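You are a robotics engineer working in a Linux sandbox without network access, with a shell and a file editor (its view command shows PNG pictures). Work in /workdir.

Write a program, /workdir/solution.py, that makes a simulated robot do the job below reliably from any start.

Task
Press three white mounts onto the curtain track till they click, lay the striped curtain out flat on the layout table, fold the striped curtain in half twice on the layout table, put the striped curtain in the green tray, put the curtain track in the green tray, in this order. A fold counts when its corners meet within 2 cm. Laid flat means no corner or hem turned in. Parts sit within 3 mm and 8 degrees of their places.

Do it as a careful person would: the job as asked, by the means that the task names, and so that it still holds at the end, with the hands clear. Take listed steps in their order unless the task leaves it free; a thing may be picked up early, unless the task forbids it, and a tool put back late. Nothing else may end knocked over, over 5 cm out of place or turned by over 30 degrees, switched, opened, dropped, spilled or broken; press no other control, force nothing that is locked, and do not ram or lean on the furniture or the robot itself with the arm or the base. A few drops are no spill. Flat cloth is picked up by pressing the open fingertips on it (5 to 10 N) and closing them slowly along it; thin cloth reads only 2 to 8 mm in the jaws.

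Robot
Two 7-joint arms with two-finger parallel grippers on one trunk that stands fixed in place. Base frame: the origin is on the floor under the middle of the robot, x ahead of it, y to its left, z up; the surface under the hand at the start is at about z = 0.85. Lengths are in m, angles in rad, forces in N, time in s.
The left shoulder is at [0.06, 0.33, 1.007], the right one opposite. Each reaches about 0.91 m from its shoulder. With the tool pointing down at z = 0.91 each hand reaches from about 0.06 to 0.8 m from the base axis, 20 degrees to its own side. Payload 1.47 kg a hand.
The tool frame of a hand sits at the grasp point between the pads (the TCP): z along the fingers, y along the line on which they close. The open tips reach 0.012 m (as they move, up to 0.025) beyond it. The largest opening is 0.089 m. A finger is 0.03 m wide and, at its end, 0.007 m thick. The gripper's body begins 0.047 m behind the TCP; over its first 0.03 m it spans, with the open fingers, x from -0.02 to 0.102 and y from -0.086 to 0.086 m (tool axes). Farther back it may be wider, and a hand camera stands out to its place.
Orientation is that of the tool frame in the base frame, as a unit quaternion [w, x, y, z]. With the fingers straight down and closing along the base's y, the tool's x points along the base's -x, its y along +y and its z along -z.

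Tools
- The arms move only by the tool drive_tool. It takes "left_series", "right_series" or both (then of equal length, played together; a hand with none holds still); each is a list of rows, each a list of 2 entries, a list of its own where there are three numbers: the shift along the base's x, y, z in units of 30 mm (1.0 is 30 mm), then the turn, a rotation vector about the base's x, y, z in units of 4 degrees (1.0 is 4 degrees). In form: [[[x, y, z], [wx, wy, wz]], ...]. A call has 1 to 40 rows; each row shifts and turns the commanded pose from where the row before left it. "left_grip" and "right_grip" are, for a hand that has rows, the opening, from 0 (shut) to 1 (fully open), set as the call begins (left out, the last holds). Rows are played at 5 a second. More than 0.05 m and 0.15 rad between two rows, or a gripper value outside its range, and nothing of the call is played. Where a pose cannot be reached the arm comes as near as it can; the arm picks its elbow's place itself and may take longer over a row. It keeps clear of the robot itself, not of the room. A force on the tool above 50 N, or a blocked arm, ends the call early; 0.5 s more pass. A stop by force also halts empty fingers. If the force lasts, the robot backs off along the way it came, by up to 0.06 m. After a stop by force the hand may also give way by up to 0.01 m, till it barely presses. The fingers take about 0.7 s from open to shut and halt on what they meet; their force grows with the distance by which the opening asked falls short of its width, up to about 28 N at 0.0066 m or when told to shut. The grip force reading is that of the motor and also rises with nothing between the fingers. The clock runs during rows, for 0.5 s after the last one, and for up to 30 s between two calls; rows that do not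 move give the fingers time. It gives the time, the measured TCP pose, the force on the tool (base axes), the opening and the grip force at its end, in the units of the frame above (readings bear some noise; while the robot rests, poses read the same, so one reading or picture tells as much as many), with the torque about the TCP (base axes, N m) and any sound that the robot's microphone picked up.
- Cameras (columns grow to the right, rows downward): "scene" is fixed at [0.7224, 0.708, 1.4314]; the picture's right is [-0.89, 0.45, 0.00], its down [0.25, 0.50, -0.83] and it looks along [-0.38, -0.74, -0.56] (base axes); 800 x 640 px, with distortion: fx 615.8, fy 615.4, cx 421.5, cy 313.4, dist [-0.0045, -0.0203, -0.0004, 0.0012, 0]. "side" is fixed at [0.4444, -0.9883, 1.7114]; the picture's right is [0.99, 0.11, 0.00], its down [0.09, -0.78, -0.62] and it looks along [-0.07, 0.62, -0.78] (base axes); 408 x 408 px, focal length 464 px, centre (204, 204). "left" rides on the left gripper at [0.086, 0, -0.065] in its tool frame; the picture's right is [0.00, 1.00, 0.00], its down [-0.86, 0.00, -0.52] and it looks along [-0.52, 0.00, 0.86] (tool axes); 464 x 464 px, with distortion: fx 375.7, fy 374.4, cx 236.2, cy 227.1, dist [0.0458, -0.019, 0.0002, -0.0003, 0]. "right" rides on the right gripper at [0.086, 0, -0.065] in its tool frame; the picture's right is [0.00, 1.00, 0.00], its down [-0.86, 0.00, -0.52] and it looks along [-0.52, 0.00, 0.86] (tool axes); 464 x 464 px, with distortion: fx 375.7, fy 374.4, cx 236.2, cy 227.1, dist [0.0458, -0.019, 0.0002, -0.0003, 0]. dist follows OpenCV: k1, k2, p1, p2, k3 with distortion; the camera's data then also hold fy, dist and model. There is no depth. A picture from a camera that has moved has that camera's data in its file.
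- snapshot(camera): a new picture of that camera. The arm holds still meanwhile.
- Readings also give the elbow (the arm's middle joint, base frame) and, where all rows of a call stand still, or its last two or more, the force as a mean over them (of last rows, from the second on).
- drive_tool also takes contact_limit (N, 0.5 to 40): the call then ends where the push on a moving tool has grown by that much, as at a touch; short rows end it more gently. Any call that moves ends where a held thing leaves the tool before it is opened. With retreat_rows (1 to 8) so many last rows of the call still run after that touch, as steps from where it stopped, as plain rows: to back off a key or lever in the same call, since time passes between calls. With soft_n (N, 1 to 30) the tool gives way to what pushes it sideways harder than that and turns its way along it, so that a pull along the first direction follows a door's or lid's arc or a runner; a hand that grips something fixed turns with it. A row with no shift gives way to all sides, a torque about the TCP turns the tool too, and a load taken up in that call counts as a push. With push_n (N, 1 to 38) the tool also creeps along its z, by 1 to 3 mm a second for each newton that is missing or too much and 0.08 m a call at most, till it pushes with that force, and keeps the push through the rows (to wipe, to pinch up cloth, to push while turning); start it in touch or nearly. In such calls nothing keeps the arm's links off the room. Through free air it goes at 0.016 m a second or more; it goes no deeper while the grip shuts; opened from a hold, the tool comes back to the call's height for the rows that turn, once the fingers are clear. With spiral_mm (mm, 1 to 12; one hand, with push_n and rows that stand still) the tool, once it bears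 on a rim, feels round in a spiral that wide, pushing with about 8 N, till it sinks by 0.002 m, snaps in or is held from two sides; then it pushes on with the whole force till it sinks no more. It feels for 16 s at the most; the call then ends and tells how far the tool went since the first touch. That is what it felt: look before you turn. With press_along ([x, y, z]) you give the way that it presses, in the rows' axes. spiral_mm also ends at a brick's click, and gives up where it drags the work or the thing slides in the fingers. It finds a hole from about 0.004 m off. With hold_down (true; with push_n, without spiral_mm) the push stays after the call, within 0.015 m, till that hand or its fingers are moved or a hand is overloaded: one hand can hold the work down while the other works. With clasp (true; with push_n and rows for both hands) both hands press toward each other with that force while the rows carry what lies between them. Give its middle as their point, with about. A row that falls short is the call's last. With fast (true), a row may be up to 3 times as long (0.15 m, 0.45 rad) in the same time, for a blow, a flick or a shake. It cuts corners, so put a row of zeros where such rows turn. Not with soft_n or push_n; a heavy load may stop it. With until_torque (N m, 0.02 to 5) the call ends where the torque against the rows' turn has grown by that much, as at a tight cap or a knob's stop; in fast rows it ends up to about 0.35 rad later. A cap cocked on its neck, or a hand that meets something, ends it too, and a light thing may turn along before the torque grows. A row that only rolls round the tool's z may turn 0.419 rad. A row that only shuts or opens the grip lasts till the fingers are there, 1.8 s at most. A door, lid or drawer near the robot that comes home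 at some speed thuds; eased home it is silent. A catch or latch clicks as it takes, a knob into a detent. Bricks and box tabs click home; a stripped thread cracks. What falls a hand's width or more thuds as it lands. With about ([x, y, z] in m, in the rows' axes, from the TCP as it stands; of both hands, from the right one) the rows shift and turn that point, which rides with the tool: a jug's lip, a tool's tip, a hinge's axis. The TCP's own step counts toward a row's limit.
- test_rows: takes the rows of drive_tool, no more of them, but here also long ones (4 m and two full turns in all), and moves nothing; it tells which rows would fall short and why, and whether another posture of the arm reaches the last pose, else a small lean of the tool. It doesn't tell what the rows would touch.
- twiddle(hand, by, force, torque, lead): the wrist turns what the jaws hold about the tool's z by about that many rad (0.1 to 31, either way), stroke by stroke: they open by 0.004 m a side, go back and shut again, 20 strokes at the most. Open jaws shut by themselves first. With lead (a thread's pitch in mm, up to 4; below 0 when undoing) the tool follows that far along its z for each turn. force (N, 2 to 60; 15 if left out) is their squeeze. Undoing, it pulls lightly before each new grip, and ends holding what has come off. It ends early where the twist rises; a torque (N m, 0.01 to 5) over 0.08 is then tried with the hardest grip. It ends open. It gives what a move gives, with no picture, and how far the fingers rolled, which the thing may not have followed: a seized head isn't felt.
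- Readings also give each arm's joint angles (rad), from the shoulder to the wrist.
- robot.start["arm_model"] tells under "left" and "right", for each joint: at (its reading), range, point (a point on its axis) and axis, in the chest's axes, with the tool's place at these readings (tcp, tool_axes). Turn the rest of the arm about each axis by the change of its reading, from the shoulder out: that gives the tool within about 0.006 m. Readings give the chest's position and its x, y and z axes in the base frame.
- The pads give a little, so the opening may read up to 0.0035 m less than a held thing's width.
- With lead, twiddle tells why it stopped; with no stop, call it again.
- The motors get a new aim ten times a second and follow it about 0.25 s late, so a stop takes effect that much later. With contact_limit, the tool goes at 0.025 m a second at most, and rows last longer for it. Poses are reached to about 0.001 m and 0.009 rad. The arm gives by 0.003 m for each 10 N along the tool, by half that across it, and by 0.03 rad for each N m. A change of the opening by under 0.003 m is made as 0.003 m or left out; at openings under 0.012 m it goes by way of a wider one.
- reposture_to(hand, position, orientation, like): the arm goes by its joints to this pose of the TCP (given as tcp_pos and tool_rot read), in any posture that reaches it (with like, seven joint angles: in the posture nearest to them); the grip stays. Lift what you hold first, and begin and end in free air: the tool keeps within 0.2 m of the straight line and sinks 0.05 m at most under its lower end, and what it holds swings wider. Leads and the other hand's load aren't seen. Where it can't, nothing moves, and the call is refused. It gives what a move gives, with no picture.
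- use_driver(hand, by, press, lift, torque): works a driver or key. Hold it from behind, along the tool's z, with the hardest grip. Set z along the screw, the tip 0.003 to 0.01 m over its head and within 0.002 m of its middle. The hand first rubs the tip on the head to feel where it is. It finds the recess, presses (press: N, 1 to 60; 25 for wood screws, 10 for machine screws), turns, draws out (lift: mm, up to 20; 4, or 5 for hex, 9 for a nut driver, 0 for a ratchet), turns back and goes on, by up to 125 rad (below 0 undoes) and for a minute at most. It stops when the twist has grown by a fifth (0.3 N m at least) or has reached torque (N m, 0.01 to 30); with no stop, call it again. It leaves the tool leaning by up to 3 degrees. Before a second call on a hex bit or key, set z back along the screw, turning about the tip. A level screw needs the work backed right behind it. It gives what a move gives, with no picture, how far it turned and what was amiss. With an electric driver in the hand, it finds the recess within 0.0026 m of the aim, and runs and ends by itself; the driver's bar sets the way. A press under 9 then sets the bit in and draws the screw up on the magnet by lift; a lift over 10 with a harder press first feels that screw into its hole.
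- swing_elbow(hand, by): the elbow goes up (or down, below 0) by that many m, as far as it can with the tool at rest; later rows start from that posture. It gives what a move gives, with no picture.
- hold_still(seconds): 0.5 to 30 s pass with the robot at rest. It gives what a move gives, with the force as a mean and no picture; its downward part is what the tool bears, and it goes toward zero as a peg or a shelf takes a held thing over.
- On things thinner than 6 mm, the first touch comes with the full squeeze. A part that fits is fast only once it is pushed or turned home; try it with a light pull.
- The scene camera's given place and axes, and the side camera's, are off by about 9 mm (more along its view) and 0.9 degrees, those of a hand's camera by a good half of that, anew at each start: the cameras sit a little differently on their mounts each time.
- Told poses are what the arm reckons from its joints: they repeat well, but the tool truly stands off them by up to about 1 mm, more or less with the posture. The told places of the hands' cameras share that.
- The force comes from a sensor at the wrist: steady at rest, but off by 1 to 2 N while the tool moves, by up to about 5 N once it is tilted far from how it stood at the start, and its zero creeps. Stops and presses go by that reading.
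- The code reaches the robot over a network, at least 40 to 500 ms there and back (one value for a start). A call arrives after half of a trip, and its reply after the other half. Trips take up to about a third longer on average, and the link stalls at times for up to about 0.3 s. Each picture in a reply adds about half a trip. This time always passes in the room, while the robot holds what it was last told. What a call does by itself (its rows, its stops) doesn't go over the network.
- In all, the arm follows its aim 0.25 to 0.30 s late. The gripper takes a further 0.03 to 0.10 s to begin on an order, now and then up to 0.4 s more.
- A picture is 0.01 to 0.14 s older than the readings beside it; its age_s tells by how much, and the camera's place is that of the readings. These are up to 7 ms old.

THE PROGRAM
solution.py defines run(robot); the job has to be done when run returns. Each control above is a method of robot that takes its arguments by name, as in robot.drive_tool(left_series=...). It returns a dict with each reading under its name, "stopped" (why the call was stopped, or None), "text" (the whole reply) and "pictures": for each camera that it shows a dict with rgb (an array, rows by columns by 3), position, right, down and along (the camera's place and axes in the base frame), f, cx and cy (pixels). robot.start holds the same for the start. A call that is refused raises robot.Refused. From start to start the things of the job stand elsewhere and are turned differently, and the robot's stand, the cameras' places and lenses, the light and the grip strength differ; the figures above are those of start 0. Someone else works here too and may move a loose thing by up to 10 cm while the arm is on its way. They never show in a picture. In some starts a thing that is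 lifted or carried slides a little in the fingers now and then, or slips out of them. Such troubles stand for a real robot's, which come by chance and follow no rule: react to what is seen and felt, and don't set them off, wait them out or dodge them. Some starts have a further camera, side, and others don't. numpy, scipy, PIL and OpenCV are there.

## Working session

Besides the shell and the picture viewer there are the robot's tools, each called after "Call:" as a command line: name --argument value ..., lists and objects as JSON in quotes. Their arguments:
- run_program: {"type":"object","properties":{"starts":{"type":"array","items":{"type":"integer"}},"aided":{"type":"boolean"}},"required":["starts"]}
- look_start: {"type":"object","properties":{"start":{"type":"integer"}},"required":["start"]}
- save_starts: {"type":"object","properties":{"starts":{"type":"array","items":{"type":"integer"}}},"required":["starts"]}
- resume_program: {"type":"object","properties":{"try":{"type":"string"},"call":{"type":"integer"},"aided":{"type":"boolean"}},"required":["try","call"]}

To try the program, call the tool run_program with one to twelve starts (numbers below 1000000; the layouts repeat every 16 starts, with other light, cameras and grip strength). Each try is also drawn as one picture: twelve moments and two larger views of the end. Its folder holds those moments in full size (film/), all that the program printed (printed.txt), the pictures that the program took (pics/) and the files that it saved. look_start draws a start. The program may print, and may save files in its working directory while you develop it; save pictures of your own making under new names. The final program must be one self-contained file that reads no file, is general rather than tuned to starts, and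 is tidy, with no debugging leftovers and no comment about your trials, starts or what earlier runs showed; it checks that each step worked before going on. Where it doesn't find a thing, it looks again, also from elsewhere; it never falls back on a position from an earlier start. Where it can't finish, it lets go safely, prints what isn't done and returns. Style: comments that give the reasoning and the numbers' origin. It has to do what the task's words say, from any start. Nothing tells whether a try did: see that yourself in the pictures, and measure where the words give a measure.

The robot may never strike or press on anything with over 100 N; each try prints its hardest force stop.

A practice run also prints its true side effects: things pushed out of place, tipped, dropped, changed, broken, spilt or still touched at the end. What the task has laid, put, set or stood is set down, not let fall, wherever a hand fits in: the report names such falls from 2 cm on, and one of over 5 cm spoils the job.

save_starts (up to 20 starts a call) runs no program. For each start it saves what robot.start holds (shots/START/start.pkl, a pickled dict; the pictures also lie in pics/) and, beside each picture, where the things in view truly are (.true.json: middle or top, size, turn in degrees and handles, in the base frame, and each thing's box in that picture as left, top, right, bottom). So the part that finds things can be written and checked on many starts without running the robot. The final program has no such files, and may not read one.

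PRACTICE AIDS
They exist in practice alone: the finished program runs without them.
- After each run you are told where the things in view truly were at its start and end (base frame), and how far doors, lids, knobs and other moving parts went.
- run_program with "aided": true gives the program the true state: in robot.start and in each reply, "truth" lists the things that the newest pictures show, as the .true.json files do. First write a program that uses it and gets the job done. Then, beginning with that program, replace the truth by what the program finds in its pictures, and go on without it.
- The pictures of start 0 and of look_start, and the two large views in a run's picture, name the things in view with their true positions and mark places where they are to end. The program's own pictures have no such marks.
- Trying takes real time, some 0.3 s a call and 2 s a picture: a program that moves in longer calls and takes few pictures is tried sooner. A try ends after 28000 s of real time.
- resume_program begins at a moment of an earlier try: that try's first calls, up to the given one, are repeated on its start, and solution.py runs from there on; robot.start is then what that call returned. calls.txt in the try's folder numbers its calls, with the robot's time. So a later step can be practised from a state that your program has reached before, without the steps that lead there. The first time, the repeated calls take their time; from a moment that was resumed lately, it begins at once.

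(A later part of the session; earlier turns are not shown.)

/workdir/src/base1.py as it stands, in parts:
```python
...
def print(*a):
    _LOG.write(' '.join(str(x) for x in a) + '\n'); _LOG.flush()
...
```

```bash
cd /workdir; cat prog/60_track.py
```

```text
# ---------------------------------------------------------------------------------- track and mounts

LIFT = 0.042        # clears mounts and track, yet a slip does no harm
TRACK_LIFT = 0.05   # the track's ends have to clear the tray's rim even if it sags in the jaws
JAWS = 0.042        # opening on the way down to a part: 8 mm of play a side or more
PITCHES = (0, -0.2, 0.2, -0.35, 0.35, -0.5, 0.5)    # tilting the fingers outward adds reach


def fingers(pose, opening=JAWS):
    """Points on the outline of the two fingertips."""
    return pose.drawn_back(-TIP).p[:2] + np.array(
        [side * (opening / 2 + out) * normal(unit(pose.yaw)) + along * FINGER / 2 * unit(pose.yaw)
         for side in (-1, 1) for out in (-0.006, 0.008) for along in (-1, 0, 1)])


class Scene:
    """Track, mounts and free room, as one survey shows them."""

    def __init__(self, pictures, first=None, mistaken=()):
        self.table = table = Table(pictures)
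        self.track = find_track(pictures, (0.55, 0.0), (0.38, 0.65))
        self.loose, self.bare = [], []
        if self.track is None:
            return
        plan, taken = table.plan, list(mistaken)
        for number in (-1, 0, 1):
            if has_mount(pictures, self.track.stud(number)):
                taken.append(self.track.stud(number))
            else:
                self.bare.append(number)
        for picture in pictures:
            for xy in find_mounts([picture], picture.position, 0.34):
                if all(norm(xy - other) > 0.015 for other in taken) and self.track.distance(xy) > 0.013 \
                        and xy[0] > table.edge:
                    taken.append(xy)
                    self.loose.append(Mount.resting(xy))
        away = lambda spots: np.min([norm(plan.xy - xy) for xy in spots], 0, initial=1) > 0.026
        cloth = (table.to_curtain == 0) | ((table.to_curtain < 0.035) & ~plan.wood & plan.seen & away(taken))
        self.to_cloth = plan.distance(cloth) - plan.distance(~cloth)
        # Whatever else is white before anything has been touched is paint.
        self.paint = first.paint if first else \
            (plan.grey > 0.3) & away(taken) & (self.track.distance(plan.xy) > 0.02)
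        if len(self.loose) < len(self.bare):
            unknown = (plan.grey > 0.5) & ~self.misleading(plan.xy, plan.xy) & away(taken) \
                & (table.clearance > 0.01) & (self.to_cloth > 0) & (plan.xy[..., 0] > table.edge)
            self.loose += self.toppled(pictures, plan.blurred(unknown, 0.006) > 0.3)

    def painted(self, xy):
        return self.table.plan.sample(self.paint, xy) > 0.5

    def misleading(self, ground, xy):
        return self.painted(ground) | (self.table.plan.sample(self.to_cloth, xy) < -0.01) \
            | (self.track.distance(xy) < TRACK_WIDTH / 2 + 0.001)

    def toppled(self, pictures, unknown):
        """As many mounts as are missing, from among the white patches that nothing explains."""
        fits = []
        for index in cv2.connectedComponentsWithStats(unknown.astype(np.uint8))[3][1:]:
            xy = self.table.plan.place(index[::-1])
            fits.append(max((inspect_mount(picture, xy, self.misleading) for picture in pictures
                             if abs(picture.position[1] - xy[1]) < 0.27),
                            key=lambda fit: fit[0], default=(0, None)))
        fits.sort(key=lambda fit: -fit[0])
        return [mount for score, mount in fits[:len(self.bare) - len(self.loose)] if score > 0.52]

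    def room(self, points, mount=None, track=True):
        """The least distance of the points from anything but that mount (and the track)."""
        gaps = [self.table.room(points), self.table.plan.sample(self.to_cloth, points).min()]
        gaps += [norm(points - other.head[:2]).min() - (0.013 if other.upright() else 0.02)
                 for other in self.loose if other is not mount]
        if track:
            gaps.append(self.track.distance(points).min() - TRACK_WIDTH / 2 - 0.002)
        return min(gaps)

    def way(self, start, end):
        """A point by way of which something carried low gets round the curtain."""
        def cost(via):
            line = np.concatenate([np.linspace(start, via, 20), np.linspace(via, end, 20)])
            gap = self.table.plan.sample(self.to_cloth, line)
            return norm(via - start) + norm(end - via) + np.maximum(0.06 - gap, 0).sum()
        return min([(start + end) / 2] + grid(np.arange(0.4, 0.65, 0.04), np.arange(-0.2, 0.4, 0.04)),
                   key=cost)


class TrackWork:
    """Everything that is done with the track and its mounts."""

    def __init__(self, arms):
        self.arms = arms
        self.first = None       # the scene before anything was touched
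        self.mistaken = []      # spots that looked like a mount only from afar
        self.misses = 0         # grasps in a row that failed; the next is then made another way

    def survey(self):
        """A scene with the track and all three mounts in it, or as many as can be found."""
        scenes = []
        for attempt in range(3):
            scene = Scene(self.arms.survey(attempt), self.first, self.mistaken)
            if scene.track:
                self.first = self.first or scene
                scenes.append(scene)
                if len(scene.loose) >= len(scene.bare):
                    break
        if not scenes:
            raise GiveUp('the track is nowhere to be seen')
        return max(scenes, key=lambda scene: len(scene.loose) - len(scene.bare))

    def fit_mounts(self):
        for _ in range(24):
            scene = self.survey()
            if not scene.bare and self.arms.clicks >= 3:
                return scene
            if not self.workable(scene.track):
                self.move_track(scene, self.work_place(scene))
            elif not scene.bare:
                self.press_all(scene.track)
            elif scene.loose:
                self.fit_one(scene)
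            elif self.mistaken:
                self.mistaken = []
            else:
                CurtainWork(self.arms, scene.table).pull_aside(scene.track)     # it may hide a mount
        raise GiveUp('not all mounts have clicked')

    @staticmethod
    def workable(track, spare=0.008):
        """Whether either hand gets above every stud with its fingers upright."""
        return all(reach_room(hand, Pose(at_height(track.stud(number), 0.93), 0)) > spare
                   for hand in HANDS for number in (-1, 1))

    def work_place(self, scene):
        places = [Track(xy, angle) for xy in grid(np.arange(0.38, 0.6, 0.02), np.arange(-0.12, 0.1, 0.03))
                  for angle in np.arange(0, PI, PI / 12)]
        return max((place for place in places if self.workable(place, 0.02)),
                   key=lambda place: min(scene.room(place.outline(), track=False), 0.06)
                   - 0.01 * norm(place.centre - scene.track.centre))

    def choose(self, ways, what):
        """The cheapest of these ways, or after misses one further down the list."""
        ways = sorted(ways, key=lambda way: way[0])
        if not ways:
            raise GiveUp(f'{what} is out of reach')
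        return ways[3 * self.misses % len(ways)]

    # -- carrying

    def take(self, hand, pose, width, opening=JAWS):
        """Go down round a part and shut the jaws; True if they hold something of that width.
        Cloth that is caught with it does not show in the width, but pulls at the hand."""
        arms = self.arms
        arms.settle({hand: pose.drawn_back(0.035)}, 0.001)
        if not arms.move({hand: pose}, opening, contact_limit=6):
            arms.stay([hand], 0, rest=2)
            if arms.holds(hand, width - 0.002, width + 0.001) and norm(arms.force(hand)[:2]) < 7:
                self.misses = 0
                return True
        self.misses += 1
        self.let_go(hand)
        return False

    def carry(self, hand, path, width):
        """False if the part has slipped out on the way."""
        self.arms.move({hand: path}, step=0.03, rest=1)
        return self.arms.holds(hand, width - 0.003, width + 0.003)

    def put_down(self, hand, pose):
        """Lower what the hand holds till it stands, let go and lift the hand clear."""
        self.arms.move({hand: pose.up(0.012)})
        self.arms.move({hand: pose.up(-0.008)}, contact_limit=4)
        self.let_go(hand)

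    def let_go(self, hand):
        self.arms.stay([hand], min(self.arms.width(hand) + 0.014, JAWS))
        self.arms.move({hand: self.arms.pose(hand).drawn_back(0.05)})

    # -- the track

    @staticmethod
    def track_grasp(centre, offset, yaw, pitch, roll=0.0):
        """A pose across the track, with the lowest corner of a fingertip 3 mm above the table."""
        tip = at_height(centre + offset * unit(yaw), TABLE + 0.0035 + FINGER / 2 * abs(pitch) + 0.016 * abs(roll))
        return Pose(tip, yaw, pitch * unit(yaw) + roll * normal(unit(yaw))).drawn_back(TIP)

    def track_grasps(self, scene, place, floor, detour):
        """All ways (cost, hand, yaw, offset, pitch, roll, pose at the end) to move the track there."""
        # Clear of the studs, and as near the middle as may be, so that it hangs level.
        offsets = [way * offset for offset in (0.038, 0.075, 0.146) for way in (-1, 1)]
        yaws = (scene.track.angle, scene.track.angle + PI)
        for hand, yaw, offset, pitch, roll in product(HANDS, yaws, offsets, PITCHES, (0, -0.15, 0.15)):
            grasp = legal(hand, self.track_grasp(scene.track.centre, offset, yaw, pitch, roll))
            for turned in (place.angle, place.angle + PI):
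                end = legal(hand, self.track_grasp(place.centre, offset, turned, pitch).up(floor - TABLE))
                if feasible(hand, grasp.up(LIFT), end.up(LIFT), end.up(LIFT).shifted(detour)):
                    cramped = max(0.01 - scene.room(fingers(grasp), track=False), 0)
                    cost = 10 * abs(offset) + abs(pitch) + 5 * abs(roll) + 100 * cramped \
                        + 0.1 * abs(end.yaw - grasp.yaw)
                    yield cost, hand, yaw, offset, pitch, roll, end

    def move_track(self, scene, place, floor=TABLE, detour=(0, 0)):
        """Try once to move the track to a place, coming in from `detour` off it. The next look
        tells whether that worked."""
        arms = self.arms
        _, hand, yaw, offset, pitch, roll, end = self.choose(
            self.track_grasps(scene, place, floor, detour), 'the track')
        grasp = legal(hand, self.track_grasp(scene.track.centre, offset, yaw, pitch, roll))
        arms.travel({hand: grasp.drawn_back(0.08)}, JAWS)
        guess = Track(scene.track.centre + np.clip(offset, -0.075, 0.075) * unit(yaw), yaw)
        stretch = fit_track_edges([arms.look(hand)], guess, 0.022)
        if stretch is None:
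            self.misses += 1
            return
        grasp = grasp.at(grasp.p + at_height(stretch.centre - guess.centre, 0))
        path = [pose.z(grasp.p[2] + TRACK_LIFT) for pose in (grasp, end.shifted(detour), end)]
        if self.take(hand, grasp, TRACK_WIDTH, 0.032 if roll else JAWS) and self.carry(hand, path, TRACK_WIDTH):
            self.put_down(hand, end)

    def park_track(self):
        """Get the finished track out of the curtain's way, beyond the tray; returns the table."""
        for _ in range(8):
            scene = self.fit_mounts()
            if scene.track.outline()[:, 1].max() < -0.23:
                return scene.table
            places = [Track(xy, angle) for xy in grid(np.arange(0.5, 0.75, 0.01), (-0.41,))
                      for angle in (PI / 2 - 0.2, PI / 2, PI / 2 + 0.2)]
            place = max(places, key=lambda place: min(scene.room(place.outline(), track=False), 0.06)
                        - 0.01 * place.centre[0])
            self.move_track(scene, place, detour=(-0.045, 0.28))       # round the tray's corner
        raise GiveUp('the track could not be moved out of the way')

    def into_tray(self, tray):
        """Lay the track along the left wall of the tray, beside the curtain."""
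        place = Track(tray.across(0.094), tray.angle)
        for _ in range(8):
            scene = Scene(look_at_tray(self.arms), self.first)
            if scene.track is None:
                scene = self.survey()
            if tray.holds(scene.track.outline()):
                return
            self.move_track(scene, place, TRAY_FLOOR)
        raise GiveUp('the track is not in the tray')

    # -- mounts

    @staticmethod
    def mount_grasps(scene, mounts):
        """All ways (cost, hand, mount, yaw, pitch, shift, room for the fingers) to take one of these."""
        for mount in mounts:
            yaws, pitches, shifts, best = np.arange(0, 2 * PI, PI / 12), PITCHES, (0, -0.008, 0.008), 0
            if mount.on_side():     # the fingers should point at its foot, to be tilted back later
                yaws, shifts, best = (heading(-mount.axis), heading(mount.axis)), (0,), 0.35
            elif not mount.upright():
                pitches, shifts, best = (0.2,), (0,), 0.2
            for yaw, pitch, shift in product(yaws, pitches, shifts):
                pose = mount.grasp(yaw, pitch, shift)
                room = scene.room(fingers(pose), mount)
                for hand in HANDS:
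                    if feasible(hand, pose.up(LIFT)):
                        cost = 2 * abs(pitch - best) + 40 * abs(shift) + 100 * max(0.012 - room, 0) \
                            + norm(mount.head[:2] - SHOULDER[hand][:2]) - 0.1 * yaw_room(hand, pose) \
                            + 5 * (mount.axis[:2] @ unit(yaw) > 0.5)
                        yield cost, hand, mount, yaw, pitch, shift, room

    def fit_one(self, scene):
        """Try once to fit a mount, or first to stand it where it can be taken upright."""
        arms, mounts, looks = self.arms, scene.loose, []
        for _ in range(3):
            ways = list(self.mount_grasps(scene, mounts))
            if not ways:
                return self.fetch(mounts[0])
            _, hand, mount, yaw, pitch, shift, room = self.choose(ways, 'a mount')
            if room < 0.002 and scene.track.distance(mount.head[:2]) < 0.045:
                return self.move_track(scene, self.work_place(scene))
            arms.travel({hand: mount.grasp(yaw, pitch, shift).drawn_back(0.055)}, JAWS)
            # Paint behind it may spoil one view, so the look that fits best counts.
            looks.append(inspect_mount(arms.look(hand), mount.head, scene.misleading))
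            score, seen = max(looks, key=lambda look: look[0])
            if score < 0.5:
                return self.mistaken.append(mount.head[:2])
            if seen.axis @ mount.axis > 0.9:
                break
            scene.loose[scene.loose.index(mount)], mounts = seen, [seen]
        else:
            return None
        if seen.on_side():
            yaw += wrap(heading(seen.axis) - heading(mount.axis))
        if not self.take(hand, legal(hand, seen.grasp(yaw, pitch, shift)), MOUNT_HEAD):
            return None
        mount.head, mount.axis, grasp = seen.head, seen.axis, arms.pose(hand)
        if not (seen.upright() and pitch == 0 and self.seat(scene, hand, mount, grasp)) \
                and arms.holds(hand, MOUNT_HEAD - 0.004, MOUNT_HEAD + 0.004):
            self.stand_mount(scene, hand, mount, grasp)
        return None

    def fetch(self, mount):
        """Slide a mount that has rolled far off nearer, with the fingers slanted outward."""
        arms, hand = self.arms, 'left' if mount.head[1] > 0 else 'right'
        yaw = azimuth(hand, mount.head) + PI
        grasps = [legal(hand, mount.grasp(yaw, -pitch)) for pitch in np.arange(0.3, 1.05, 0.1)]
        grasp = next((grasp for grasp in grasps if feasible(hand, grasp)), None)
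        if grasp is None:
            raise GiveUp('a mount is out of reach')
        arms.travel({hand: grasp.drawn_back(0.07)}, 0.06)
        arms.move({hand: grasp}, contact_limit=6)
        arms.stay([hand], 0, rest=2)
        if arms.holds(hand, 0.012, 0.035):
            arms.move({hand: grasp.shifted(0.12 * unit(yaw))}, contact_limit=6)
        self.let_go(hand)

    def stand_mount(self, scene, hand, mount, grasp):
        """Set the held mount on a free spot where it is easy to take. One that has toppled is
        tilted back by 1 rad or more on the way, and drops onto its foot (or side) from there."""
        here = self.arms.pose(hand)
        behind = np.array([0, 0] if mount.upright() else [0, 0.05, 0.1])[:, None]   # room for the hand
        spot = max(grid(np.arange(0.5, 0.68, 0.02), np.arange(-0.1, 0.3, 0.02) * SIDE[hand]),
                   key=lambda xy: min(scene.room(xy - behind * unit(azimuth(hand, xy)), mount), 0.06)
                   + min(reach_room(hand, Pose(at_height(xy, 0.93), 0)), 0.04)
                   - 0.02 * norm(xy - here.p[:2]) - 0.03 * scene.painted(ring(xy, 0.015)).mean())
        end = here.at(at_height(spot, grasp.p[2]))
        if mount.axis[:2] @ unit(grasp.yaw) > 0.5:      # could only be taken the wrong way round
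            end = replace(end, yaw=azimuth(hand, spot) + SIDE[hand] * PI / 2)
        elif not mount.upright():
            pitch = max(grasp.lean @ unit(grasp.yaw) - ON_SIDE, -1.0)
            end = pitched(Mount.resting(spot).head, azimuth(hand, spot) + PI, pitch, norm(mount.head - grasp.p))
        end = legal(hand, end)
        if self.carry(hand, [here.z(grasp.p[2] + LIFT), end.up(LIFT)], MOUNT_HEAD):
            self.put_down(hand, end)

    def seat(self, scene, hand, mount, grasp):
        """Put the held mount on a bare stud and press it; False if the hand still has it."""
        arms, track = self.arms, scene.track
        # The jaws centre the mount between them; along their width it stays where it stood.
        offset = (grasp.p - mount.head)[:2] @ unit(grasp.yaw)
        below_tcp = grasp.p[2] - TABLE - MOUNT_HEIGHT
        dot = find_held_mount(arms.look(hand), below_tcp, abs(offset) + 0.005)
        # Hover across the track and 25 mm past the stud, so that the camera sees it.
        hovers = [(number, legal(hand, Pose(at_height(track.stud(number) + (0.025 + offset) * unit(yaw),
                                                      grasp.p[2] + LIFT), yaw)))
                  for number in scene.bare for yaw in (track.angle - PI / 2, track.angle + PI / 2)]
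        number, hover = max(hovers, key=lambda way: min(yaw_room(hand, way[1]), 0.8)
                            + min(reach_room(hand, way[1]), 0.02) * 30
                            - 0.05 * abs(way[1].yaw - grasp.yaw))
        via = grasp.toward(hover, 0.5).at(at_height(scene.way(grasp.p[:2], hover.p[:2]), hover.p[2]))
        if not (self.carry(hand, [grasp.up(LIFT), via, hover], MOUNT_HEAD) and arms.settle({hand: hover}, 0.003)):
            return False
        picture = arms.look(hand)
        stud, dot_now = find_stud(picture, track, number), find_held_mount(picture, below_tcp, 0.02)
        # If the mount has slid in the jaws, one picture cannot tell which way.
        slid = dot is not None and (dot_now is None or norm(dot_now - dot) > 0.0035)
        if stud is None or slid:
            return False
        home = hover.at(at_height(stud + offset * unit(hover.yaw), grasp.p[2] + TRACK_TOP - TABLE))
        start = home.up(STUD_HEIGHT + 0.003)
        if not self.carry(hand, [home.z(hover.p[2]), start], MOUNT_HEAD) or arms.force(hand)[2] > 5:
            return False
        arms.settle({hand: start}, 0.0004)
        if not (arms.arrived({hand: start}, 0.0015) and self.press(hand, home)):
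            return False
        self.let_go(hand)
        return True

    def press(self, hand, home):
        """Press the held mount till it clicks; True if it has gone down over the stud."""
        arms, clicks = self.arms, self.arms.clicks
        down = lambda: arms.pose(hand).p[2] < home.p[2] + 0.003
        arms.move({hand: home.up(0.001)}, contact_limit=4)
        if not down():      # it bears on the stud's top or chamfer
            arms.stay([hand], push_n=25, spiral_mm=4)
        for force in (25, 35):
            if arms.clicks == clicks and down():
                arms.stay([hand], rest=5, push_n=force)
        return arms.holds(hand, MOUNT_HEAD - 0.004, MOUNT_HEAD + 0.004) and (arms.clicks > clicks or down())

    def press_all(self, track):
        """Press the mounts that sit on the studs with shut fingertips till all have clicked."""
        arms = self.arms
        for number in (-1, 0, 1):
            if arms.clicks < 3:
                hand = 'left' if track.stud(number)[1] > 0 else 'right'
                top = Pose(at_height(track.stud(number), TRACK_TOP + MOUNT_HEIGHT + TIP), PI)
                arms.travel({hand: top.up(0.015)}, 0)
                arms.move({hand: legal(hand, top)}, contact_limit=4)
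                arms.stay([hand], rest=5, push_n=30)
        arms.clicks = max(arms.clicks, 3)       # what takes 30 N without a sound is home already


def look_at_tray(arms):
    arms.travel({'right': overhead((0.48, -0.46), 1.3)})
    return [arms.look('right')]
```

```bash
cd /workdir; grep -v "^   [JT]" runs/076_start58/log.txt | sed -n 55,90p | cut -c1-250; grep "T curtain" runs/076_start58/log.txt | tail -1
```

```text
[50 drive r2 {} t=67 real 1]  stops so far: 1, the hardest at 56 N | r [0.7403, -0.3717, 0.9291] F[-0.3, 0.2, -0.2] w0.0323 gf0.1
[51 drive r1 {} t=68 real 1]  stops so far: 1, the hardest at 56 N
[52 drive l11 r11 {'fast': True, 'left_grip': 1.0, 'right_grip': 1.0} t=70 real 3]  stops so far: 1, the hardest at 56 N
[53 drive l14 r14 {} t=70 real 2]  stops so far: 1, the hardest at 56 N
[54 drive l13 r13 {} t=72 real 2]  stops so far: 1, the hardest at 56 N
[55 drive l12 r12 {} t=74 real 2]  stops so far: 1, the hardest at 56 N
[56 snaps  {'camera': 'left'} t=74 real 2]  
[57 snaps  {'camera': 'right'} t=74 real 1]  
[58 drive l9 r9 {'fast': True, 'left_grip': 1.0, 'right_grip': 1.0} t=75 real 1]  stops so far: 1, the hardest at 56 N
[59 drive l12 r12 {} t=76 real 2]  stops so far: 1, the hardest at 56 N
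[60 drive l12 r12 {} t=78 real 2]  stops so far: 1, the hardest at 56 N
[61 drive l12 r12 {} t=79 real 2]  stops so far: 1, the hardest at 56 N
[62 snaps  {'camera': 'right'} t=79 real 2]  
VAR 0.04 0.144 0.046 0.058
> lay_flat
> look
[63 drive l9 r9 {'fast': True, 'left_grip': 1.0, 'right_grip': 1.0} t=82 real 3]  stops so far: 1, the hardest at 56 N
[64 drive l14 {} t=83 real 1]  stops so far: 1, the hardest at 56 N
[65 drive l14 {} t=84 real 1]  stops so far: 1, the hardest at 56 N
[66 drive l14 {} t=84 real 1]  stops so far: 1, the hardest at 56 N
[67 snaps  {'camera': 'left'} t=84 real 2]  
[68 drive l9 r9 {'fast': True, 'left_grip': 1.0, 'right_grip': 1.0} t=86 real 2]  stops so far: 1, the hardest at 56 N
[69 drive l14 {} t=87 real 1]  stops so far: 1, the hardest at 56 N
[70 drive l14 {} t=88 real 1]  stops so far: 1, the hardest at 56 N
[71 drive l14 {} t=88 real 1]  stops so far: 1, the hardest at 56 N
[72 snaps  {'camera': 'left'} t=88 real 1]  
< cloth flaw inf rag 0.062 box [[0.513, 0.087], [0.596, 0.21], [0.384, 0.431], [0.316, 0.315]] corners [([0.312, 0.272], 0, 0), ([0.336, 0.244], 0, 0), ([0.565, 0.131], 1, 0), ([0.376, 0.417], 0, 0), ([0.315, 0.326], 0, 0)]
> drag
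> pinch
[73 drive l6 r6 {'fast': True, 'left_grip': 0.39, 'right_grip': 1.0} t=90 real 2]  stops so far: 1, the hardest at 56 N
[74 drive l10 {} t=91 real 2]  stops so far: 1, the hardest at 56 N
[75 drive l10 {} t=92 real 1]  stops so far: 1, the hardest at 56 N
[76 drive l10 {} t=93 real 1]  stops so far: 1, the hardest at 56 N
< pinch False
> look
[77 drive l9 r9 {'fast': True, 'left_grip': 1.0, 'right_grip': 1.0} t=94 real 1]  stops so far: 1, the hardest at 56 N
   T curtain [[0.441, 0.374, 0.851], [0.349, 0.249, 0.851], [0.572, 0.192, 0.851], [0.522, 0.348, 0.851]] top 0.917 open 0.26
```

View /workdir/runs/076_start58/pics/222_left.png

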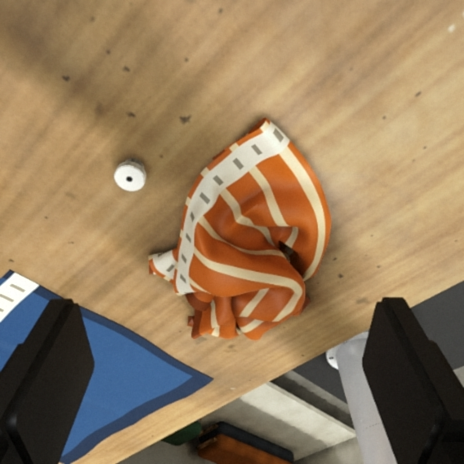

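```bash
cd /workdir; grep -v "^   [T]" runs/076_start58/log.txt | sed -n 44,125p | cut -c1-230
```

```text
[27 drive l6 {} t=31 real 1]  
   J l [0.4, 1.3, 0.0, -0.1, 0.0, 1.9, -0.1] e[0.33, 0.21, 1.03] r [0.7, -0.9, -0.6, 2.2, -0.5, 1.7, 0.1] e[-0.08, -0.47, 1.23]
[28 drive l2 {'left_grip': 0.0} t=32 real 3]   | l [0.6745, 0.0714, 0.9697] F[0.3, 0.2, -0.3] w0.0 gf22.4
   J l [0.4, 1.3, 0.0, -0.1, 0.0, 1.9, -0.1] e[0.33, 0.21, 1.03] r [0.7, -0.9, -0.6, 2.2, -0.5, 1.7, 0.1] e[-0.08, -0.47, 1.23]
[29 drive l10 {'fast': True} t=33 real 1]   | l [0.6748, 0.0738, 0.9696] F[0.0, 0.1, -0.2] w0.0 gf22.5
   J l [0.4, 1.3, 0.0, -0.1, 0.0, 1.9, -0.1] e[0.33, 0.22, 1.03] r [0.7, -0.9, -0.6, 2.2, -0.5, 1.7, 0.1] e[-0.08, -0.47, 1.23]
[30 drive l1 {'left_grip': 0.67} t=34 real 1]  
   J l [0.4, 1.3, 0.0, -0.1, 0.0, 1.9, -0.1] e[0.33, 0.22, 1.03] r [0.7, -0.9, -0.6, 2.2, -0.5, 1.7, 0.1] e[-0.08, -0.47, 1.23]
[31 drive l11 r11 {'fast': True, 'left_grip': 0.67, 'right_grip': 0.67} t=36 real 2]  
   J l [0.4, 1.3, 0.0, -0.1, 0.0, 1.9, -0.1] e[0.33, 0.22, 1.03] r [0.7, -0.8, -0.6, 2.2, -0.4, 1.6, 0.2] e[-0.06, -0.47, 1.24]
[32 drive r13 {} t=39 real 3]   | r [0.5731, -0.0241, 0.9384] F[-21.2, -22.9, 5.4] w0.0601 gf0.0
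   J l [0.4, 1.3, 0.0, -0.0, 0.0, 1.9, -0.1] e[0.34, 0.23, 1.04] r [1.0, 0.5, -0.6, 1.6, 0.3, 1.1, -0.2] e[0.17, -0.2, 1.25]
[33 drive r2 {} t=40 real 3]   | r [0.5745, -0.0161, 0.9483] F[-27.5, -36.0, 0.3] w0.0601 gf0.1
   J l [0.3, 1.3, 0.0, 0.0, 0.0, 1.9, -0.1] e[0.34, 0.23, 1.05] r [1.0, 0.5, -0.6, 1.5, 0.3, 1.2, -0.2] e[0.18, -0.19, 1.24]
[34 drive r2 {} t=41 real 1]   | r [0.575, -0.0149, 0.9481] F[-27.5, -36.0, 1.2] w0.0601 gf0.1
   J l [0.3, 1.3, 0.0, 0.0, 0.0, 1.9, -0.1] e[0.34, 0.23, 1.04] r [1.0, 0.5, -0.6, 1.5, 0.3, 1.2, -0.1] e[0.18, -0.19, 1.24]
[35 drive r2 {} t=42 real 1] stopped in row 2 (left hand): the force on the tool passed its limit at 56 N (the readings stops so far: 1, the hardest at 56 N | l [0.6863, 0.1063, 0.9577] F[1.4, 2.3, -1.3] w0.0532 gf0.1 | r [0.5802,
   J l [0.3, 1.3, 0.0, 0.0, 0.0, 1.9, -0.1] e[0.34, 0.24, 1.04] r [1.0, 0.5, -0.6, 1.6, 0.3, 1.1, -0.2] e[0.18, -0.2, 1.24]
[36 drive r2 {'right_grip': 0.0} t=43 real 1]  stops so far: 1, the hardest at 56 N | l [0.6867, 0.107, 0.9573] F[3.8, 4.7, -1.7] w0.0519 gf0.0 | r [0.5795, -0.0126, 0.9337] F[-3.7, -4.5, 1.4] w0.0 gf22.5
   J l [0.3, 1.3, 0.0, 0.0, 0.0, 1.9, -0.1] e[0.34, 0.23, 1.04] r [1.0, 0.5, -0.6, 1.5, 0.3, 1.1, -0.2] e[0.18, -0.19, 1.24]
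[37 drive r7 {'fast': True} t=45 real 2]  stops so far: 1, the hardest at 56 N | l [0.6851, 0.1041, 0.9586] F[-0.2, 0.3, -0.2] w0.0528 gf0.0 | r [0.1912, -0.1, 0.9693] F[-0.2, 0.2, -0.4] w0.0 gf22.9
   J l [0.3, 1.3, 0.0, 0.0, 0.0, 1.9, -0.1] e[0.34, 0.23, 1.04] r [1.3, -0.8, -0.2, 2.6, -0.2, 1.3, 0.7] e[0.03, -0.49, 1.25]
[38 drive r1 {'right_grip': 0.67} t=46 real 2]  stops so far: 1, the hardest at 56 N | l [0.685, 0.104, 0.9591] F[0.2, 0.3, -0.2] w0.0528 gf0.0
   J l [0.3, 1.3, 0.0, 0.0, 0.0, 1.9, -0.1] e[0.34, 0.23, 1.04] r [1.3, -0.8, -0.2, 2.6, -0.2, 1.3, 0.7] e[0.03, -0.49, 1.26]
> move_track Track(centre=array([ 0.74, -0.41]), angle=1.5707963267948966)
[39 drive l1 {} t=47 real 1]  stops so far: 1, the hardest at 56 N
   J l [0.3, 1.3, 0.0, 0.0, 0.0, 1.9, -0.1] e[0.34, 0.23, 1.05] r [1.3, -0.8, -0.2, 2.6, -0.2, 1.3, 0.7] e[0.03, -0.49, 1.26]
[40 drive l9 r9 {'fast': True, 'left_grip': 0.47, 'right_grip': 0.47} t=49 real 1]  stops so far: 1, the hardest at 56 N
   J l [0.3, 1.3, 0.0, -0.1, 0.0, 2.0, -0.1] e[0.34, 0.23, 1.03] r [1.3, -0.7, -0.3, 2.6, -0.2, 1.2, 0.6] e[0.04, -0.47, 1.27]
[41 drive r13 {} t=52 real 3]  stops so far: 1, the hardest at 56 N | r [0.6931, -0.1381, 0.9579] F[-0.3, 0.0, -0.1] w0.0425 gf0.0
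   J l [0.3, 1.3, 0.0, -0.1, 0.0, 2.0, -0.1] e[0.34, 0.23, 1.03] r [0.6, 0.8, -0.7, 1.0, 0.5, 1.5, -0.1] e[0.27, -0.21, 1.18]
[42 snaps  {'camera': 'right'} t=52 real 2]  
> take right Pose(p=array([ 0.6937, -0.1374,  0.8785]), yaw=-2.8999185640820886, lean=array([ 0., -0.])) 0.018 0.042
[43 drive r3 {} t=54 real 1]  stops so far: 1, the hardest at 56 N | r [0.693, -0.1375, 0.9132] F[0.1, 0.0, -0.1] w0.0425 gf0.0
   J l [0.3, 1.3, 0.0, -0.1, 0.0, 2.0, -0.1] e[0.34, 0.23, 1.03] r [0.7, 0.8, -0.6, 1.1, 0.5, 1.3, -0.2] e[0.27, -0.2, 1.18]
[44 drive r1 {'contact_limit': 6, 'right_grip': 0.47} t=56 real 2]  stops so far: 1, the hardest at 56 N | r [0.6942, -0.1372, 0.8792] F[0.0, 0.0, 0.0] w0.0425 gf0.0
   J l [0.3, 1.3, 0.0, -0.1, 0.0, 2.0, -0.1] e[0.34, 0.23, 1.03] r [0.7, 0.9, -0.7, 1.2, 0.5, 1.3, -0.2] e[0.27, -0.2, 1.17]
[45 drive r2 {'right_grip': 0.0} t=57 real 2]  stops so far: 1, the hardest at 56 N | r [0.6942, -0.1377, 0.8797] F[-0.2, 0.2, 0.0] w0.018 gf28.0
   J l [0.3, 1.3, 0.0, -0.1, 0.0, 2.0, -0.1] e[0.34, 0.23, 1.03] r [0.7, 0.9, -0.7, 1.2, 0.5, 1.3, -0.2] e[0.27, -0.2, 1.17]
< take True
[46 drive r24 {} t=62 real 8]  stops so far: 1, the hardest at 56 N | r [0.7395, -0.3723, 0.9273] F[-0.2, 0.4, -1.1] w0.018 gf27.6
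   J l [0.3, 1.3, 0.0, -0.1, 0.0, 2.0, -0.1] e[0.34, 0.23, 1.03] r [0.2, 0.9, -0.5, 0.9, 0.3, 1.4, -1.8] e[0.32, -0.31, 1.16]
[47 drive r1 {} t=64 real 3]  stops so far: 1, the hardest at 56 N | r [0.74, -0.3717, 0.8918] F[-0.2, -0.1, -0.7] w0.018 gf28.1
   J l [0.3, 1.3, 0.0, -0.1, 0.0, 2.0, -0.1] e[0.34, 0.23, 1.03] r [0.2, 0.9, -0.4, 1.0, 0.3, 1.3, -1.8] e[0.32, -0.31, 1.15]
[48 drive r1 {'contact_limit': 4} t=65 real 2] stopped in row 1 (right hand): the force on the tool changed by as much as was asked; the  stops so far: 1, the hardest at 56 N | l [0.6789, 0.1104, 0.968] F[0.5, 0.2, 0.0] w0.042 gf0
   J l [0.3, 1.3, 0.0, -0.1, 0.0, 2.0, -0.1] e[0.34, 0.23, 1.03] r [0.2, 0.9, -0.4, 1.0, 0.4, 1.3, -1.8] e[0.32, -0.31, 1.15]
[49 drive r1 {'right_grip': 0.36} t=66 real 1]  stops so far: 1, the hardest at 56 N | r [0.7405, -0.3722, 0.8795] F[-0.2, -0.2, -0.2] w0.0323 gf0.0
   J l [0.3, 1.3, 0.0, -0.1, 0.0, 2.0, -0.1] e[0.34, 0.23, 1.03] r [0.2, 0.9, -0.4, 1.0, 0.4, 1.3, -1.8] e[0.32, -0.31, 1.15]
[50 drive r2 {} t=67 real 1]  stops so far: 1, the hardest at 56 N | r [0.7403, -0.3717, 0.9291] F[-0.3, 0.2, -0.2] w0.0323 gf0.1
   J l [0.3, 1.3, 0.0, -0.1, 0.0, 2.0, -0.1] e[0.34, 0.23, 1.03] r [0.1, 0.9, -0.4, 0.9, 0.3, 1.4, -1.8] e[0.32, -0.31, 1.15]
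[51 drive r1 {} t=68 real 1]  stops so far: 1, the hardest at 56 N
   J l [0.3, 1.3, 0.0, -0.1, 0.0, 2.0, -0.1] e[0.34, 0.23, 1.03] r [0.1, 0.9, -0.4, 0.7, 0.3, 1.5, -1.7] e[0.32, -0.32, 1.15]
[52 drive l11 r11 {'fast': True, 'left_grip': 1.0, 'right_grip': 1.0} t=70 real 3]  stops so far: 1, the hardest at 56 N
   J l [0.3, 1.3, 0.0, -0.1, 0.0, 2.0, -0.1] e[0.34, 0.23, 1.04] r [0.3, 0.7, -0.5, 1.1, 0.3, 1.4, -1.6] e[0.27, -0.29, 1.21]
[53 drive l14 r14 {} t=70 real 2]  stops so far: 1, the hardest at 56 N
   J l [0.3, 1.3, 0.0, -0.1, 0.0, 2.0, -0.1] e[0.34, 0.24, 1.04] r [0.4, 0.5, -0.5, 1.3, 0.3, 1.3, -1.4] e[0.24, -0.28, 1.24]
[54 drive l13 r13 {} t=72 real 2]  stops so far: 1, the hardest at 56 N
   J l [0.3, 1.3, 0.0, -0.1, 0.0, 2.0, -0.1] e[0.34, 0.23, 1.04] r [0.5, 0.4, -0.5, 1.4, 0.2, 1.3, -1.2] e[0.21, -0.28, 1.26]
[55 drive l12 r12 {} t=74 real 2]  stops so far: 1, the hardest at 56 N
   J l [0.3, 1.3, 0.0, -0.1, 0.0, 2.0, -0.1] e[0.34, 0.23, 1.04] r [0.6, 0.3, -0.5, 1.5, 0.2, 1.2, -1.1] e[0.19, -0.28, 1.27]
[56 snaps  {'camera': 'left'} t=74 real 2]  
[57 snaps  {'camera': 'right'} t=74 real 1]  
[58 drive l9 r9 {'fast': True, 'left_grip': 1.0, 'right_grip': 1.0} t=75 real 1]  stops so far: 1, the hardest at 56 N
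   J l [0.3, 1.3, 0.0, -0.1, 0.0, 2.0, -0.1] e[0.34, 0.24, 1.04] r [0.6, 0.2, -0.6, 1.6, 0.1, 1.2, -0.9] e[0.16, -0.29, 1.28]
[59 drive l12 r12 {} t=76 real 2]  stops so far: 1, the hardest at 56 N
   J l [0.3, 1.3, 0.0, -0.1, 0.0, 2.0, -0.1] e[0.34, 0.24, 1.04] r [0.6, 0.1, -0.6, 1.6, 0.0, 1.2, -0.8] e[0.14, -0.31, 1.29]
[60 drive l12 r12 {} t=78 real 2]  stops so far: 1, the hardest at 56 N
   J l [0.3, 1.3, 0.0, -0.0, 0.0, 2.0, -0.1] e[0.34, 0.24, 1.04] r [0.7, 0.0, -0.6, 1.7, -0.0, 1.2, -0.7] e[0.12, -0.32, 1.3]
[61 drive l12 r12 {} t=79 real 2]  stops so far: 1, the hardest at 56 N
   J l [0.3, 1.3, 0.0, -0.1, 0.0, 2.0, -0.1] e[0.34, 0.24, 1.04] r [0.7, -0.0, -0.6, 1.7, -0.1, 1.2, -0.6] e[0.1, -0.33, 1.3]
[62 snaps  {'camera': 'right'} t=79 real 2]  
VAR 0.04 0.144 0.046 0.058
> lay_flat
> look
[63 drive l9 r9 {'fast': True, 'left_grip': 1.0, 'right_grip': 1.0} t=82 real 3]  stops so far: 1, the hardest at 56 N
   J l [0.3, 1.3, 0.0, -0.1, 0.0, 2.0, -0.1] e[0.34, 0.24, 1.04] r [0.7, -0.1, -0.5, 1.8, -0.1, 1.2, -0.5] e[0.08, -0.35, 1.3]
[64 drive l14 {} t=83 real 1]  stops so far: 1, the hardest at 56 N
   J l [0.3, 1.3, 0.0, -0.1, 0.0, 2.0, -0.1] e[0.34, 0.24, 1.05] r [0.7, -0.1, -0.5, 1.8, -0.1, 1.2, -0.5] e[0.08, -0.35, 1.3]
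[65 drive l14 {} t=84 real 1]  stops so far: 1, the hardest at 56 N
   J l [0.3, 1.3, 0.0, -0.1, 0.0, 2.0, -0.1] e[0.34, 0.24, 1.05] r [0.7, -0.1, -0.5, 1.8, -0.1, 1.2, -0.5] e[0.08, -0.35, 1.3]
[66 drive l14 {} t=84 real 1]  stops so far: 1, the hardest at 56 N
   J l [0.3, 1.3, 0.0, -0.1, 0.0, 2.0, -0.1] e[0.34, 0.24, 1.05] r [0.7, -0.1, -0.5, 1.8, -0.1, 1.2, -0.5] e[0.08, -0.35, 1.3]
```

```bash
cd /workdir; grep -v "^   [T]" runs/076_start58/log.txt | sed -n 28,46p | cut -c1-230; echo; grep -h "^   J" runs/0[67]*/log.txt | python3 -c "
import sys,re,ast,collections
c=collections.Counter()
for l in sys.stdin:
    for h,j in re.findall(r'([lr]) (\[[^\]]*\]) e',l):
        j=ast.literal_eval(j); c[(h,j[3])]+=1
print(sorted((k,v) for k,v in c.items() if k[1]<0.9))
"; grep -l "J l \[[^,]*, [^,]*, [^,]*, -\?0\.[0-2]," runs/0*/log.txt; grep -l " r \[[^,]*, [^,]*, [^,]*, -\?0\.[0-2], [^,]*, [^,]*, [^,]*\] e" runs/0*/log.txt
```

```text
[19 drive l2 {} t=22 real 1]   | l [0.6971, 0.056, 0.8786] F[0.3, 0.4, -0.3] w0.0601 gf0.1
   J l [0.4, 0.9, -0.1, 0.9, 0.0, 1.3, -0.1] e[0.3, 0.22, 1.14] r [0.7, -0.9, -0.6, 2.2, -0.5, 1.7, 0.1] e[-0.08, -0.47, 1.23]
[20 drive l2 {'left_grip': 0.0} t=24 real 2]   | l [0.697, 0.0551, 0.8788] F[0.1, 0.2, 0.0] w0.0253 gf28.2
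   J l [0.4, 0.9, -0.1, 0.9, 0.1, 1.3, -0.1] e[0.3, 0.22, 1.14] r [0.7, -0.9, -0.6, 2.2, -0.5, 1.7, 0.1] e[-0.08, -0.47, 1.23]
[21 drive l10 {'fast': True} t=26 real 3]   | l [0.6735, 0.0573, 0.9712] F[-0.1, 0.1, 0.2] w0.0253 gf27.4
   J l [0.4, 1.3, -0.0, -0.1, 0.0, 1.9, -0.1] e[0.33, 0.21, 1.03] r [0.7, -0.9, -0.6, 2.2, -0.5, 1.7, 0.1] e[-0.08, -0.47, 1.23]
[22 drive l1 {'left_grip': 0.67} t=27 real 2]  
   J l [0.4, 1.3, -0.0, -0.1, 0.0, 1.9, -0.1] e[0.33, 0.21, 1.03] r [0.7, -0.9, -0.6, 2.2, -0.5, 1.7, 0.1] e[-0.08, -0.47, 1.23]
[23 drive l6 r6 {'fast': True, 'left_grip': 0.67, 'right_grip': 0.67} t=28 real 1]  
   J l [0.4, 1.3, -0.0, -0.1, 0.0, 1.9, -0.1] e[0.33, 0.21, 1.03] r [0.7, -0.9, -0.6, 2.2, -0.5, 1.7, 0.1] e[-0.08, -0.47, 1.23]
[24 drive l6 {} t=28 real 1]  
   J l [0.4, 1.3, -0.0, -0.1, 0.0, 1.9, -0.1] e[0.33, 0.21, 1.03] r [0.7, -0.9, -0.6, 2.2, -0.5, 1.7, 0.1] e[-0.08, -0.47, 1.23]
[25 drive l6 {} t=29 real 1]  
   J l [0.4, 1.3, -0.0, -0.1, 0.0, 1.9, -0.1] e[0.33, 0.21, 1.03] r [0.7, -0.9, -0.6, 2.2, -0.5, 1.7, 0.1] e[-0.08, -0.47, 1.23]
[26 drive l6 {} t=30 real 1]  
   J l [0.4, 1.3, 0.0, -0.0, 0.0, 1.9, -0.1] e[0.33, 0.22, 1.04] r [0.7, -0.9, -0.6, 2.2, -0.5, 1.7, 0.1] e[-0.08, -0.47, 1.23]
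[27 drive l6 {} t=31 real 1]  
   J l [0.4, 1.3, 0.0, -0.1, 0.0, 1.9, -0.1] e[0.33, 0.21, 1.03] r [0.7, -0.9, -0.6, 2.2, -0.5, 1.7, 0.1] e[-0.08, -0.47, 1.23]
[28 drive l2 {'left_grip': 0.0} t=32 real 3]   | l [0.6745, 0.0714, 0.9697] F[0.3, 0.2, -0.3] w0.0 gf22.4

[(('l', -0.1), 156), (('l', -0.0), 20), (('l', 0.1), 1), (('l', 0.2), 1), (('l', 0.3), 4), (('l', 0.4), 34), (('l', 0.5), 14), (('l', 0.6), 24), (('l', 0.7), 58), (('l', 0.8), 124), (('r', -0.1), 24), (('r', 0.0), 3), (('r', 0.3), 1), (('r', 0.4), 12), (('r', 0.5), 7), (('r', 0.6), 19), (('r', 0.7), 31), (('r', 0.8), 56)]
runs/063_start3/log.txt
runs/066_start3/log.txt
runs/076_start58/log.txt
runs/075_start38/log.txt
```

```bash
cd /workdir; grep -v "^   [T]" runs/075_start38/log.txt | grep -n -B12 -m1 " r \[[^,]*, [^,]*, [^,]*, -\?0\.[0-2], [^,]*, [^,]*, [^,]*\] e" | cut -c1-200; echo; grep -v "^   [T]" runs/066_start3/log.txt | grep -n -B10 -A8 -m1 "J l \[[^,]*, [^,]*, [^,]*, -\?0\.[0-2]," | cut -c1-200;  echo; grep -v "^   [T]" runs/063_start3/log.txt | grep -n -B10 -A8 -m1 "J l \[[^,]*, [^,]*, [^,]*, -\?0\.[0-2]," | cut -c1-200
```

```text
46-[28 drive r2 {} t=37 real 2]   | r [0.676, -0.0059, 0.8788] F[-0.3, 0.2, -0.1] w0.06 gf0.0
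47-   J l [0.2, -0.7, -0.4, 2.2, -0.2, 1.6, -0.1] e[-0.08, 0.38, 1.26] r [0.4, 1.0, 0.3, 0.9, -0.2, 1.3, 0.0] e[0.31, -0.22, 1.13]
48-[29 drive r2 {'right_grip': 0.0} t=39 real 3]   | r [0.676, -0.006, 0.8786] F[-0.3, 0.1, 0.0] w0.0255 gf27.6
49-   J l [0.2, -0.7, -0.4, 2.2, -0.2, 1.6, -0.1] e[-0.08, 0.38, 1.26] r [0.4, 1.0, 0.3, 0.9, -0.2, 1.3, 0.0] e[0.31, -0.22, 1.13]
50-[30 drive r10 {'fast': True} t=40 real 3]   | r [0.6745, -0.0057, 0.9585] F[0.1, 0.4, 0.0] w0.0255 gf27.6
51-   J l [0.2, -0.7, -0.4, 2.2, -0.2, 1.6, -0.1] e[-0.08, 0.38, 1.26] r [0.4, 1.1, 0.2, 0.4, -0.2, 1.7, 0.0] e[0.31, -0.2, 1.1]
52-[31 drive r1 {'right_grip': 0.67} t=41 real 2]  heard: thud | r [0.6747, -0.0062, 0.9586] F[-0.1, 0.2, 0.2] w0.06 gf0.1
53-   J l [0.2, -0.7, -0.4, 2.2, -0.2, 1.6, -0.1] e[-0.08, 0.38, 1.26] r [0.4, 1.1, 0.2, 0.4, -0.2, 1.7, 0.0] e[0.31, -0.2, 1.1]
54-> move_track Track(centre=array([ 0.64, -0.41]), angle=1.5707963267948966)
55-[32 drive r1 {} t=42 real 3]  
56-   J l [0.2, -0.7, -0.4, 2.2, -0.2, 1.6, -0.1] e[-0.08, 0.38, 1.26] r [0.4, 1.1, 0.2, 0.4, -0.2, 1.7, -0.0] e[0.31, -0.2, 1.1]
57-[33 drive l6 r6 {'fast': True, 'left_grip': 0.47, 'right_grip': 0.47} t=43 real 3]  
58:   J l [0.2, -0.7, -0.4, 2.2, -0.3, 1.6, -0.1] e[-0.08, 0.38, 1.26] r [0.5, 1.3, 0.1, -0.1, -0.1, 1.9, 0.1] e[0.31, -0.18, 1.03]

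195-[92 snaps  {'camera': 'left'} t=134 real 4]  
196-[93 snaps  {'camera': 'right'} t=134 real 1]  
197-[94 drive l6 r6 {'fast': True, 'left_grip': 1.0, 'right_grip': 1.0} t=136 real 2]  
198-   J l [0.6, -0.6, -0.3, 1.9, -0.4, 1.3, 0.3] e[-0.03, 0.42, 1.27] r [0.4, -0.6, -0.2, 1.9, -0.2, 1.3, 0.2] e[-0.04, -0.39, 1.28]
199-[95 snaps  {'camera': 'right'} t=136 real 1]  
200-< scene Track(centre=array([ 0.525 , -0.0648]), angle=0.22893681712265462) loose [([0.7363, 0.1686],), ([0.6268, -0.0122], [-0.17, 0.94, 0.3])] bare [0, 1] edge 0.25
201-> fit_one
202-[96 drive l9 r9 {'fast': True, 'left_grip': 0.47, 'right_grip': 0.47} t=142 real 7]  
203-   J l [0.2, 1.1, 0.1, 0.4, -0.1, 1.7, -0.0] e[0.34, 0.26, 1.1] r [0.3, -0.7, -0.5, 2.2, -0.3, 1.6, -0.1] e[-0.08, -0.4, 1.26]
204-[97 drive l2 {} t=143 real 3]   | l [0.7379, 0.1685, 0.9344] F[-0.2, -0.2, 0.3] w0.0417 gf0.1
205:   J l [0.2, 1.2, 0.1, 0.2, -0.1, 1.7, -0.0] e[0.34, 0.26, 1.06] r [0.3, -0.7, -0.5, 2.2, -0.3, 1.6, -0.1] e[-0.08, -0.4, 1.26]
206-[98 snaps  {'camera': 'left'} t=143 real 1]  
207-> take left Pose(p=array([0.7371, 0.1703, 0.879 ]), yaw=2.879793265790644, lean=array([-0.,  0.])) 0.026
208-[99 drive l2 {} t=144 real 1]   | l [0.7376, 0.1703, 0.9134] F[-0.5, -0.1, 0.0] w0.0417 gf0.2
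209-   J l [0.2, 1.3, 0.1, 0.1, -0.1, 1.7, -0.0] e[0.35, 0.26, 1.03] r [0.3, -0.7, -0.5, 2.2, -0.3, 1.6, -0.1] e[-0.08, -0.4, 1.26]
210-[100 drive l1 {'contact_limit': 6, 'left_grip': 0.47} t=146 real 3]   | l [0.7378, 0.1705, 0.8795] F[-0.3, 0.3, 0.3] w0.0417 gf0.0
211-   J l [0.2, 1.5, 0.1, -0.1, -0.1, 1.8, -0.0] e[0.35, 0.26, 0.99] r [0.3, -0.7, -0.5, 2.2, -0.3, 1.6, -0.1] e[-0.08, -0.4, 1.26]
212-[101 drive l2 {'left_grip': 0.0} t=148 real 3]   | l [0.7378, 0.1705, 0.8795] F[-0.2, 0.0, 0.4] w0.0255 gf25.1
213-   J l [0.2, 1.5, 0.1, -0.1, -0.1, 1.8, -0.0] e[0.35, 0.26, 0.99] r [0.3, -0.7, -0.5, 2.2, -0.3, 1.6, -0.1] e[-0.08, -0.4, 1.26]

314-   J l [0.5, 0.4, -0.1, 1.8, 0.0, 1.0, -1.2] e[0.2, 0.26, 1.26] r [0.4, -0.7, -0.5, 2.2, -0.3, 1.6, 0.0] e[-0.08, -0.42, 1.25]
315-< pinch True
316-[144 drive l13 {} t=208 real 18]   | l [0.4596, -0.2402, 0.904] F[-0.4, 0.0, -0.4] w0.0081 gf21.9
317-   J l [0.9, 1.0, 0.1, 0.8, -0.1, 1.4, -0.6] e[0.22, 0.11, 1.13] r [0.4, -0.7, -0.5, 2.2, -0.3, 1.6, 0.0] e[-0.08, -0.42, 1.25]
318-[145 drive l1 {'left_grip': 0.67} t=209 real 8]   | l [0.4597, -0.2395, 0.905] F[-0.4, 0.0, -0.2] w0.06 gf0.1
319-   J l [0.9, 1.0, 0.1, 0.8, -0.1, 1.4, -0.6] e[0.22, 0.11, 1.13] r [0.4, -0.7, -0.5, 2.2, -0.3, 1.6, 0.0] e[-0.08, -0.42, 1.25]
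320-[146 drive l2 {} t=211 real 2]  
321-   J l [1.1, 1.1, -0.5, 0.4, 0.4, 1.7, -0.7] e[0.22, 0.1, 1.1] r [0.4, -0.7, -0.5, 2.2, -0.3, 1.6, 0.0] e[-0.08, -0.42, 1.25]
322-> look
323-[147 drive l10 r10 {'fast': True, 'left_grip': 1.0, 'right_grip': 1.0} t=212 real 2]  
324:   J l [0.9, 1.3, -0.5, -0.0, 0.5, 1.9, -0.5] e[0.26, 0.11, 1.05] r [0.4, -0.7, -0.5, 2.2, -0.3, 1.6, 0.0] e[-0.08, -0.42, 1.25]
325-[148 drive l15 {} t=213 real 1]  
326-   J l [0.9, 1.3, -0.5, -0.1, 0.5, 1.9, -0.5] e[0.26, 0.11, 1.05] r [0.4, -0.7, -0.5, 2.2, -0.3, 1.6, 0.0] e[-0.08, -0.42, 1.25]
327-[149 drive l15 {} t=214 real 1]  
328-   J l [0.9, 1.3, -0.5, -0.1, 0.5, 1.9, -0.5] e[0.26, 0.12, 1.05] r [0.4, -0.7, -0.5, 2.2, -0.3, 1.6, 0.0] e[-0.08, -0.42, 1.25]
329-[150 drive l15 {} t=215 real 1]  
330-   J l [0.9, 1.3, -0.5, -0.1, 0.5, 1.9, -0.5] e[0.26, 0.11, 1.06] r [0.4, -0.7, -0.5, 2.2, -0.3, 1.6, 0.0] e[-0.08, -0.42, 1.25]
331-[151 snaps  {'camera': 'left'} t=215 real 1]  
332-[152 drive l7 r7 {'fast': True, 'left_grip': 1.0, 'right_grip': 1.0} t=216 real 2]  
```

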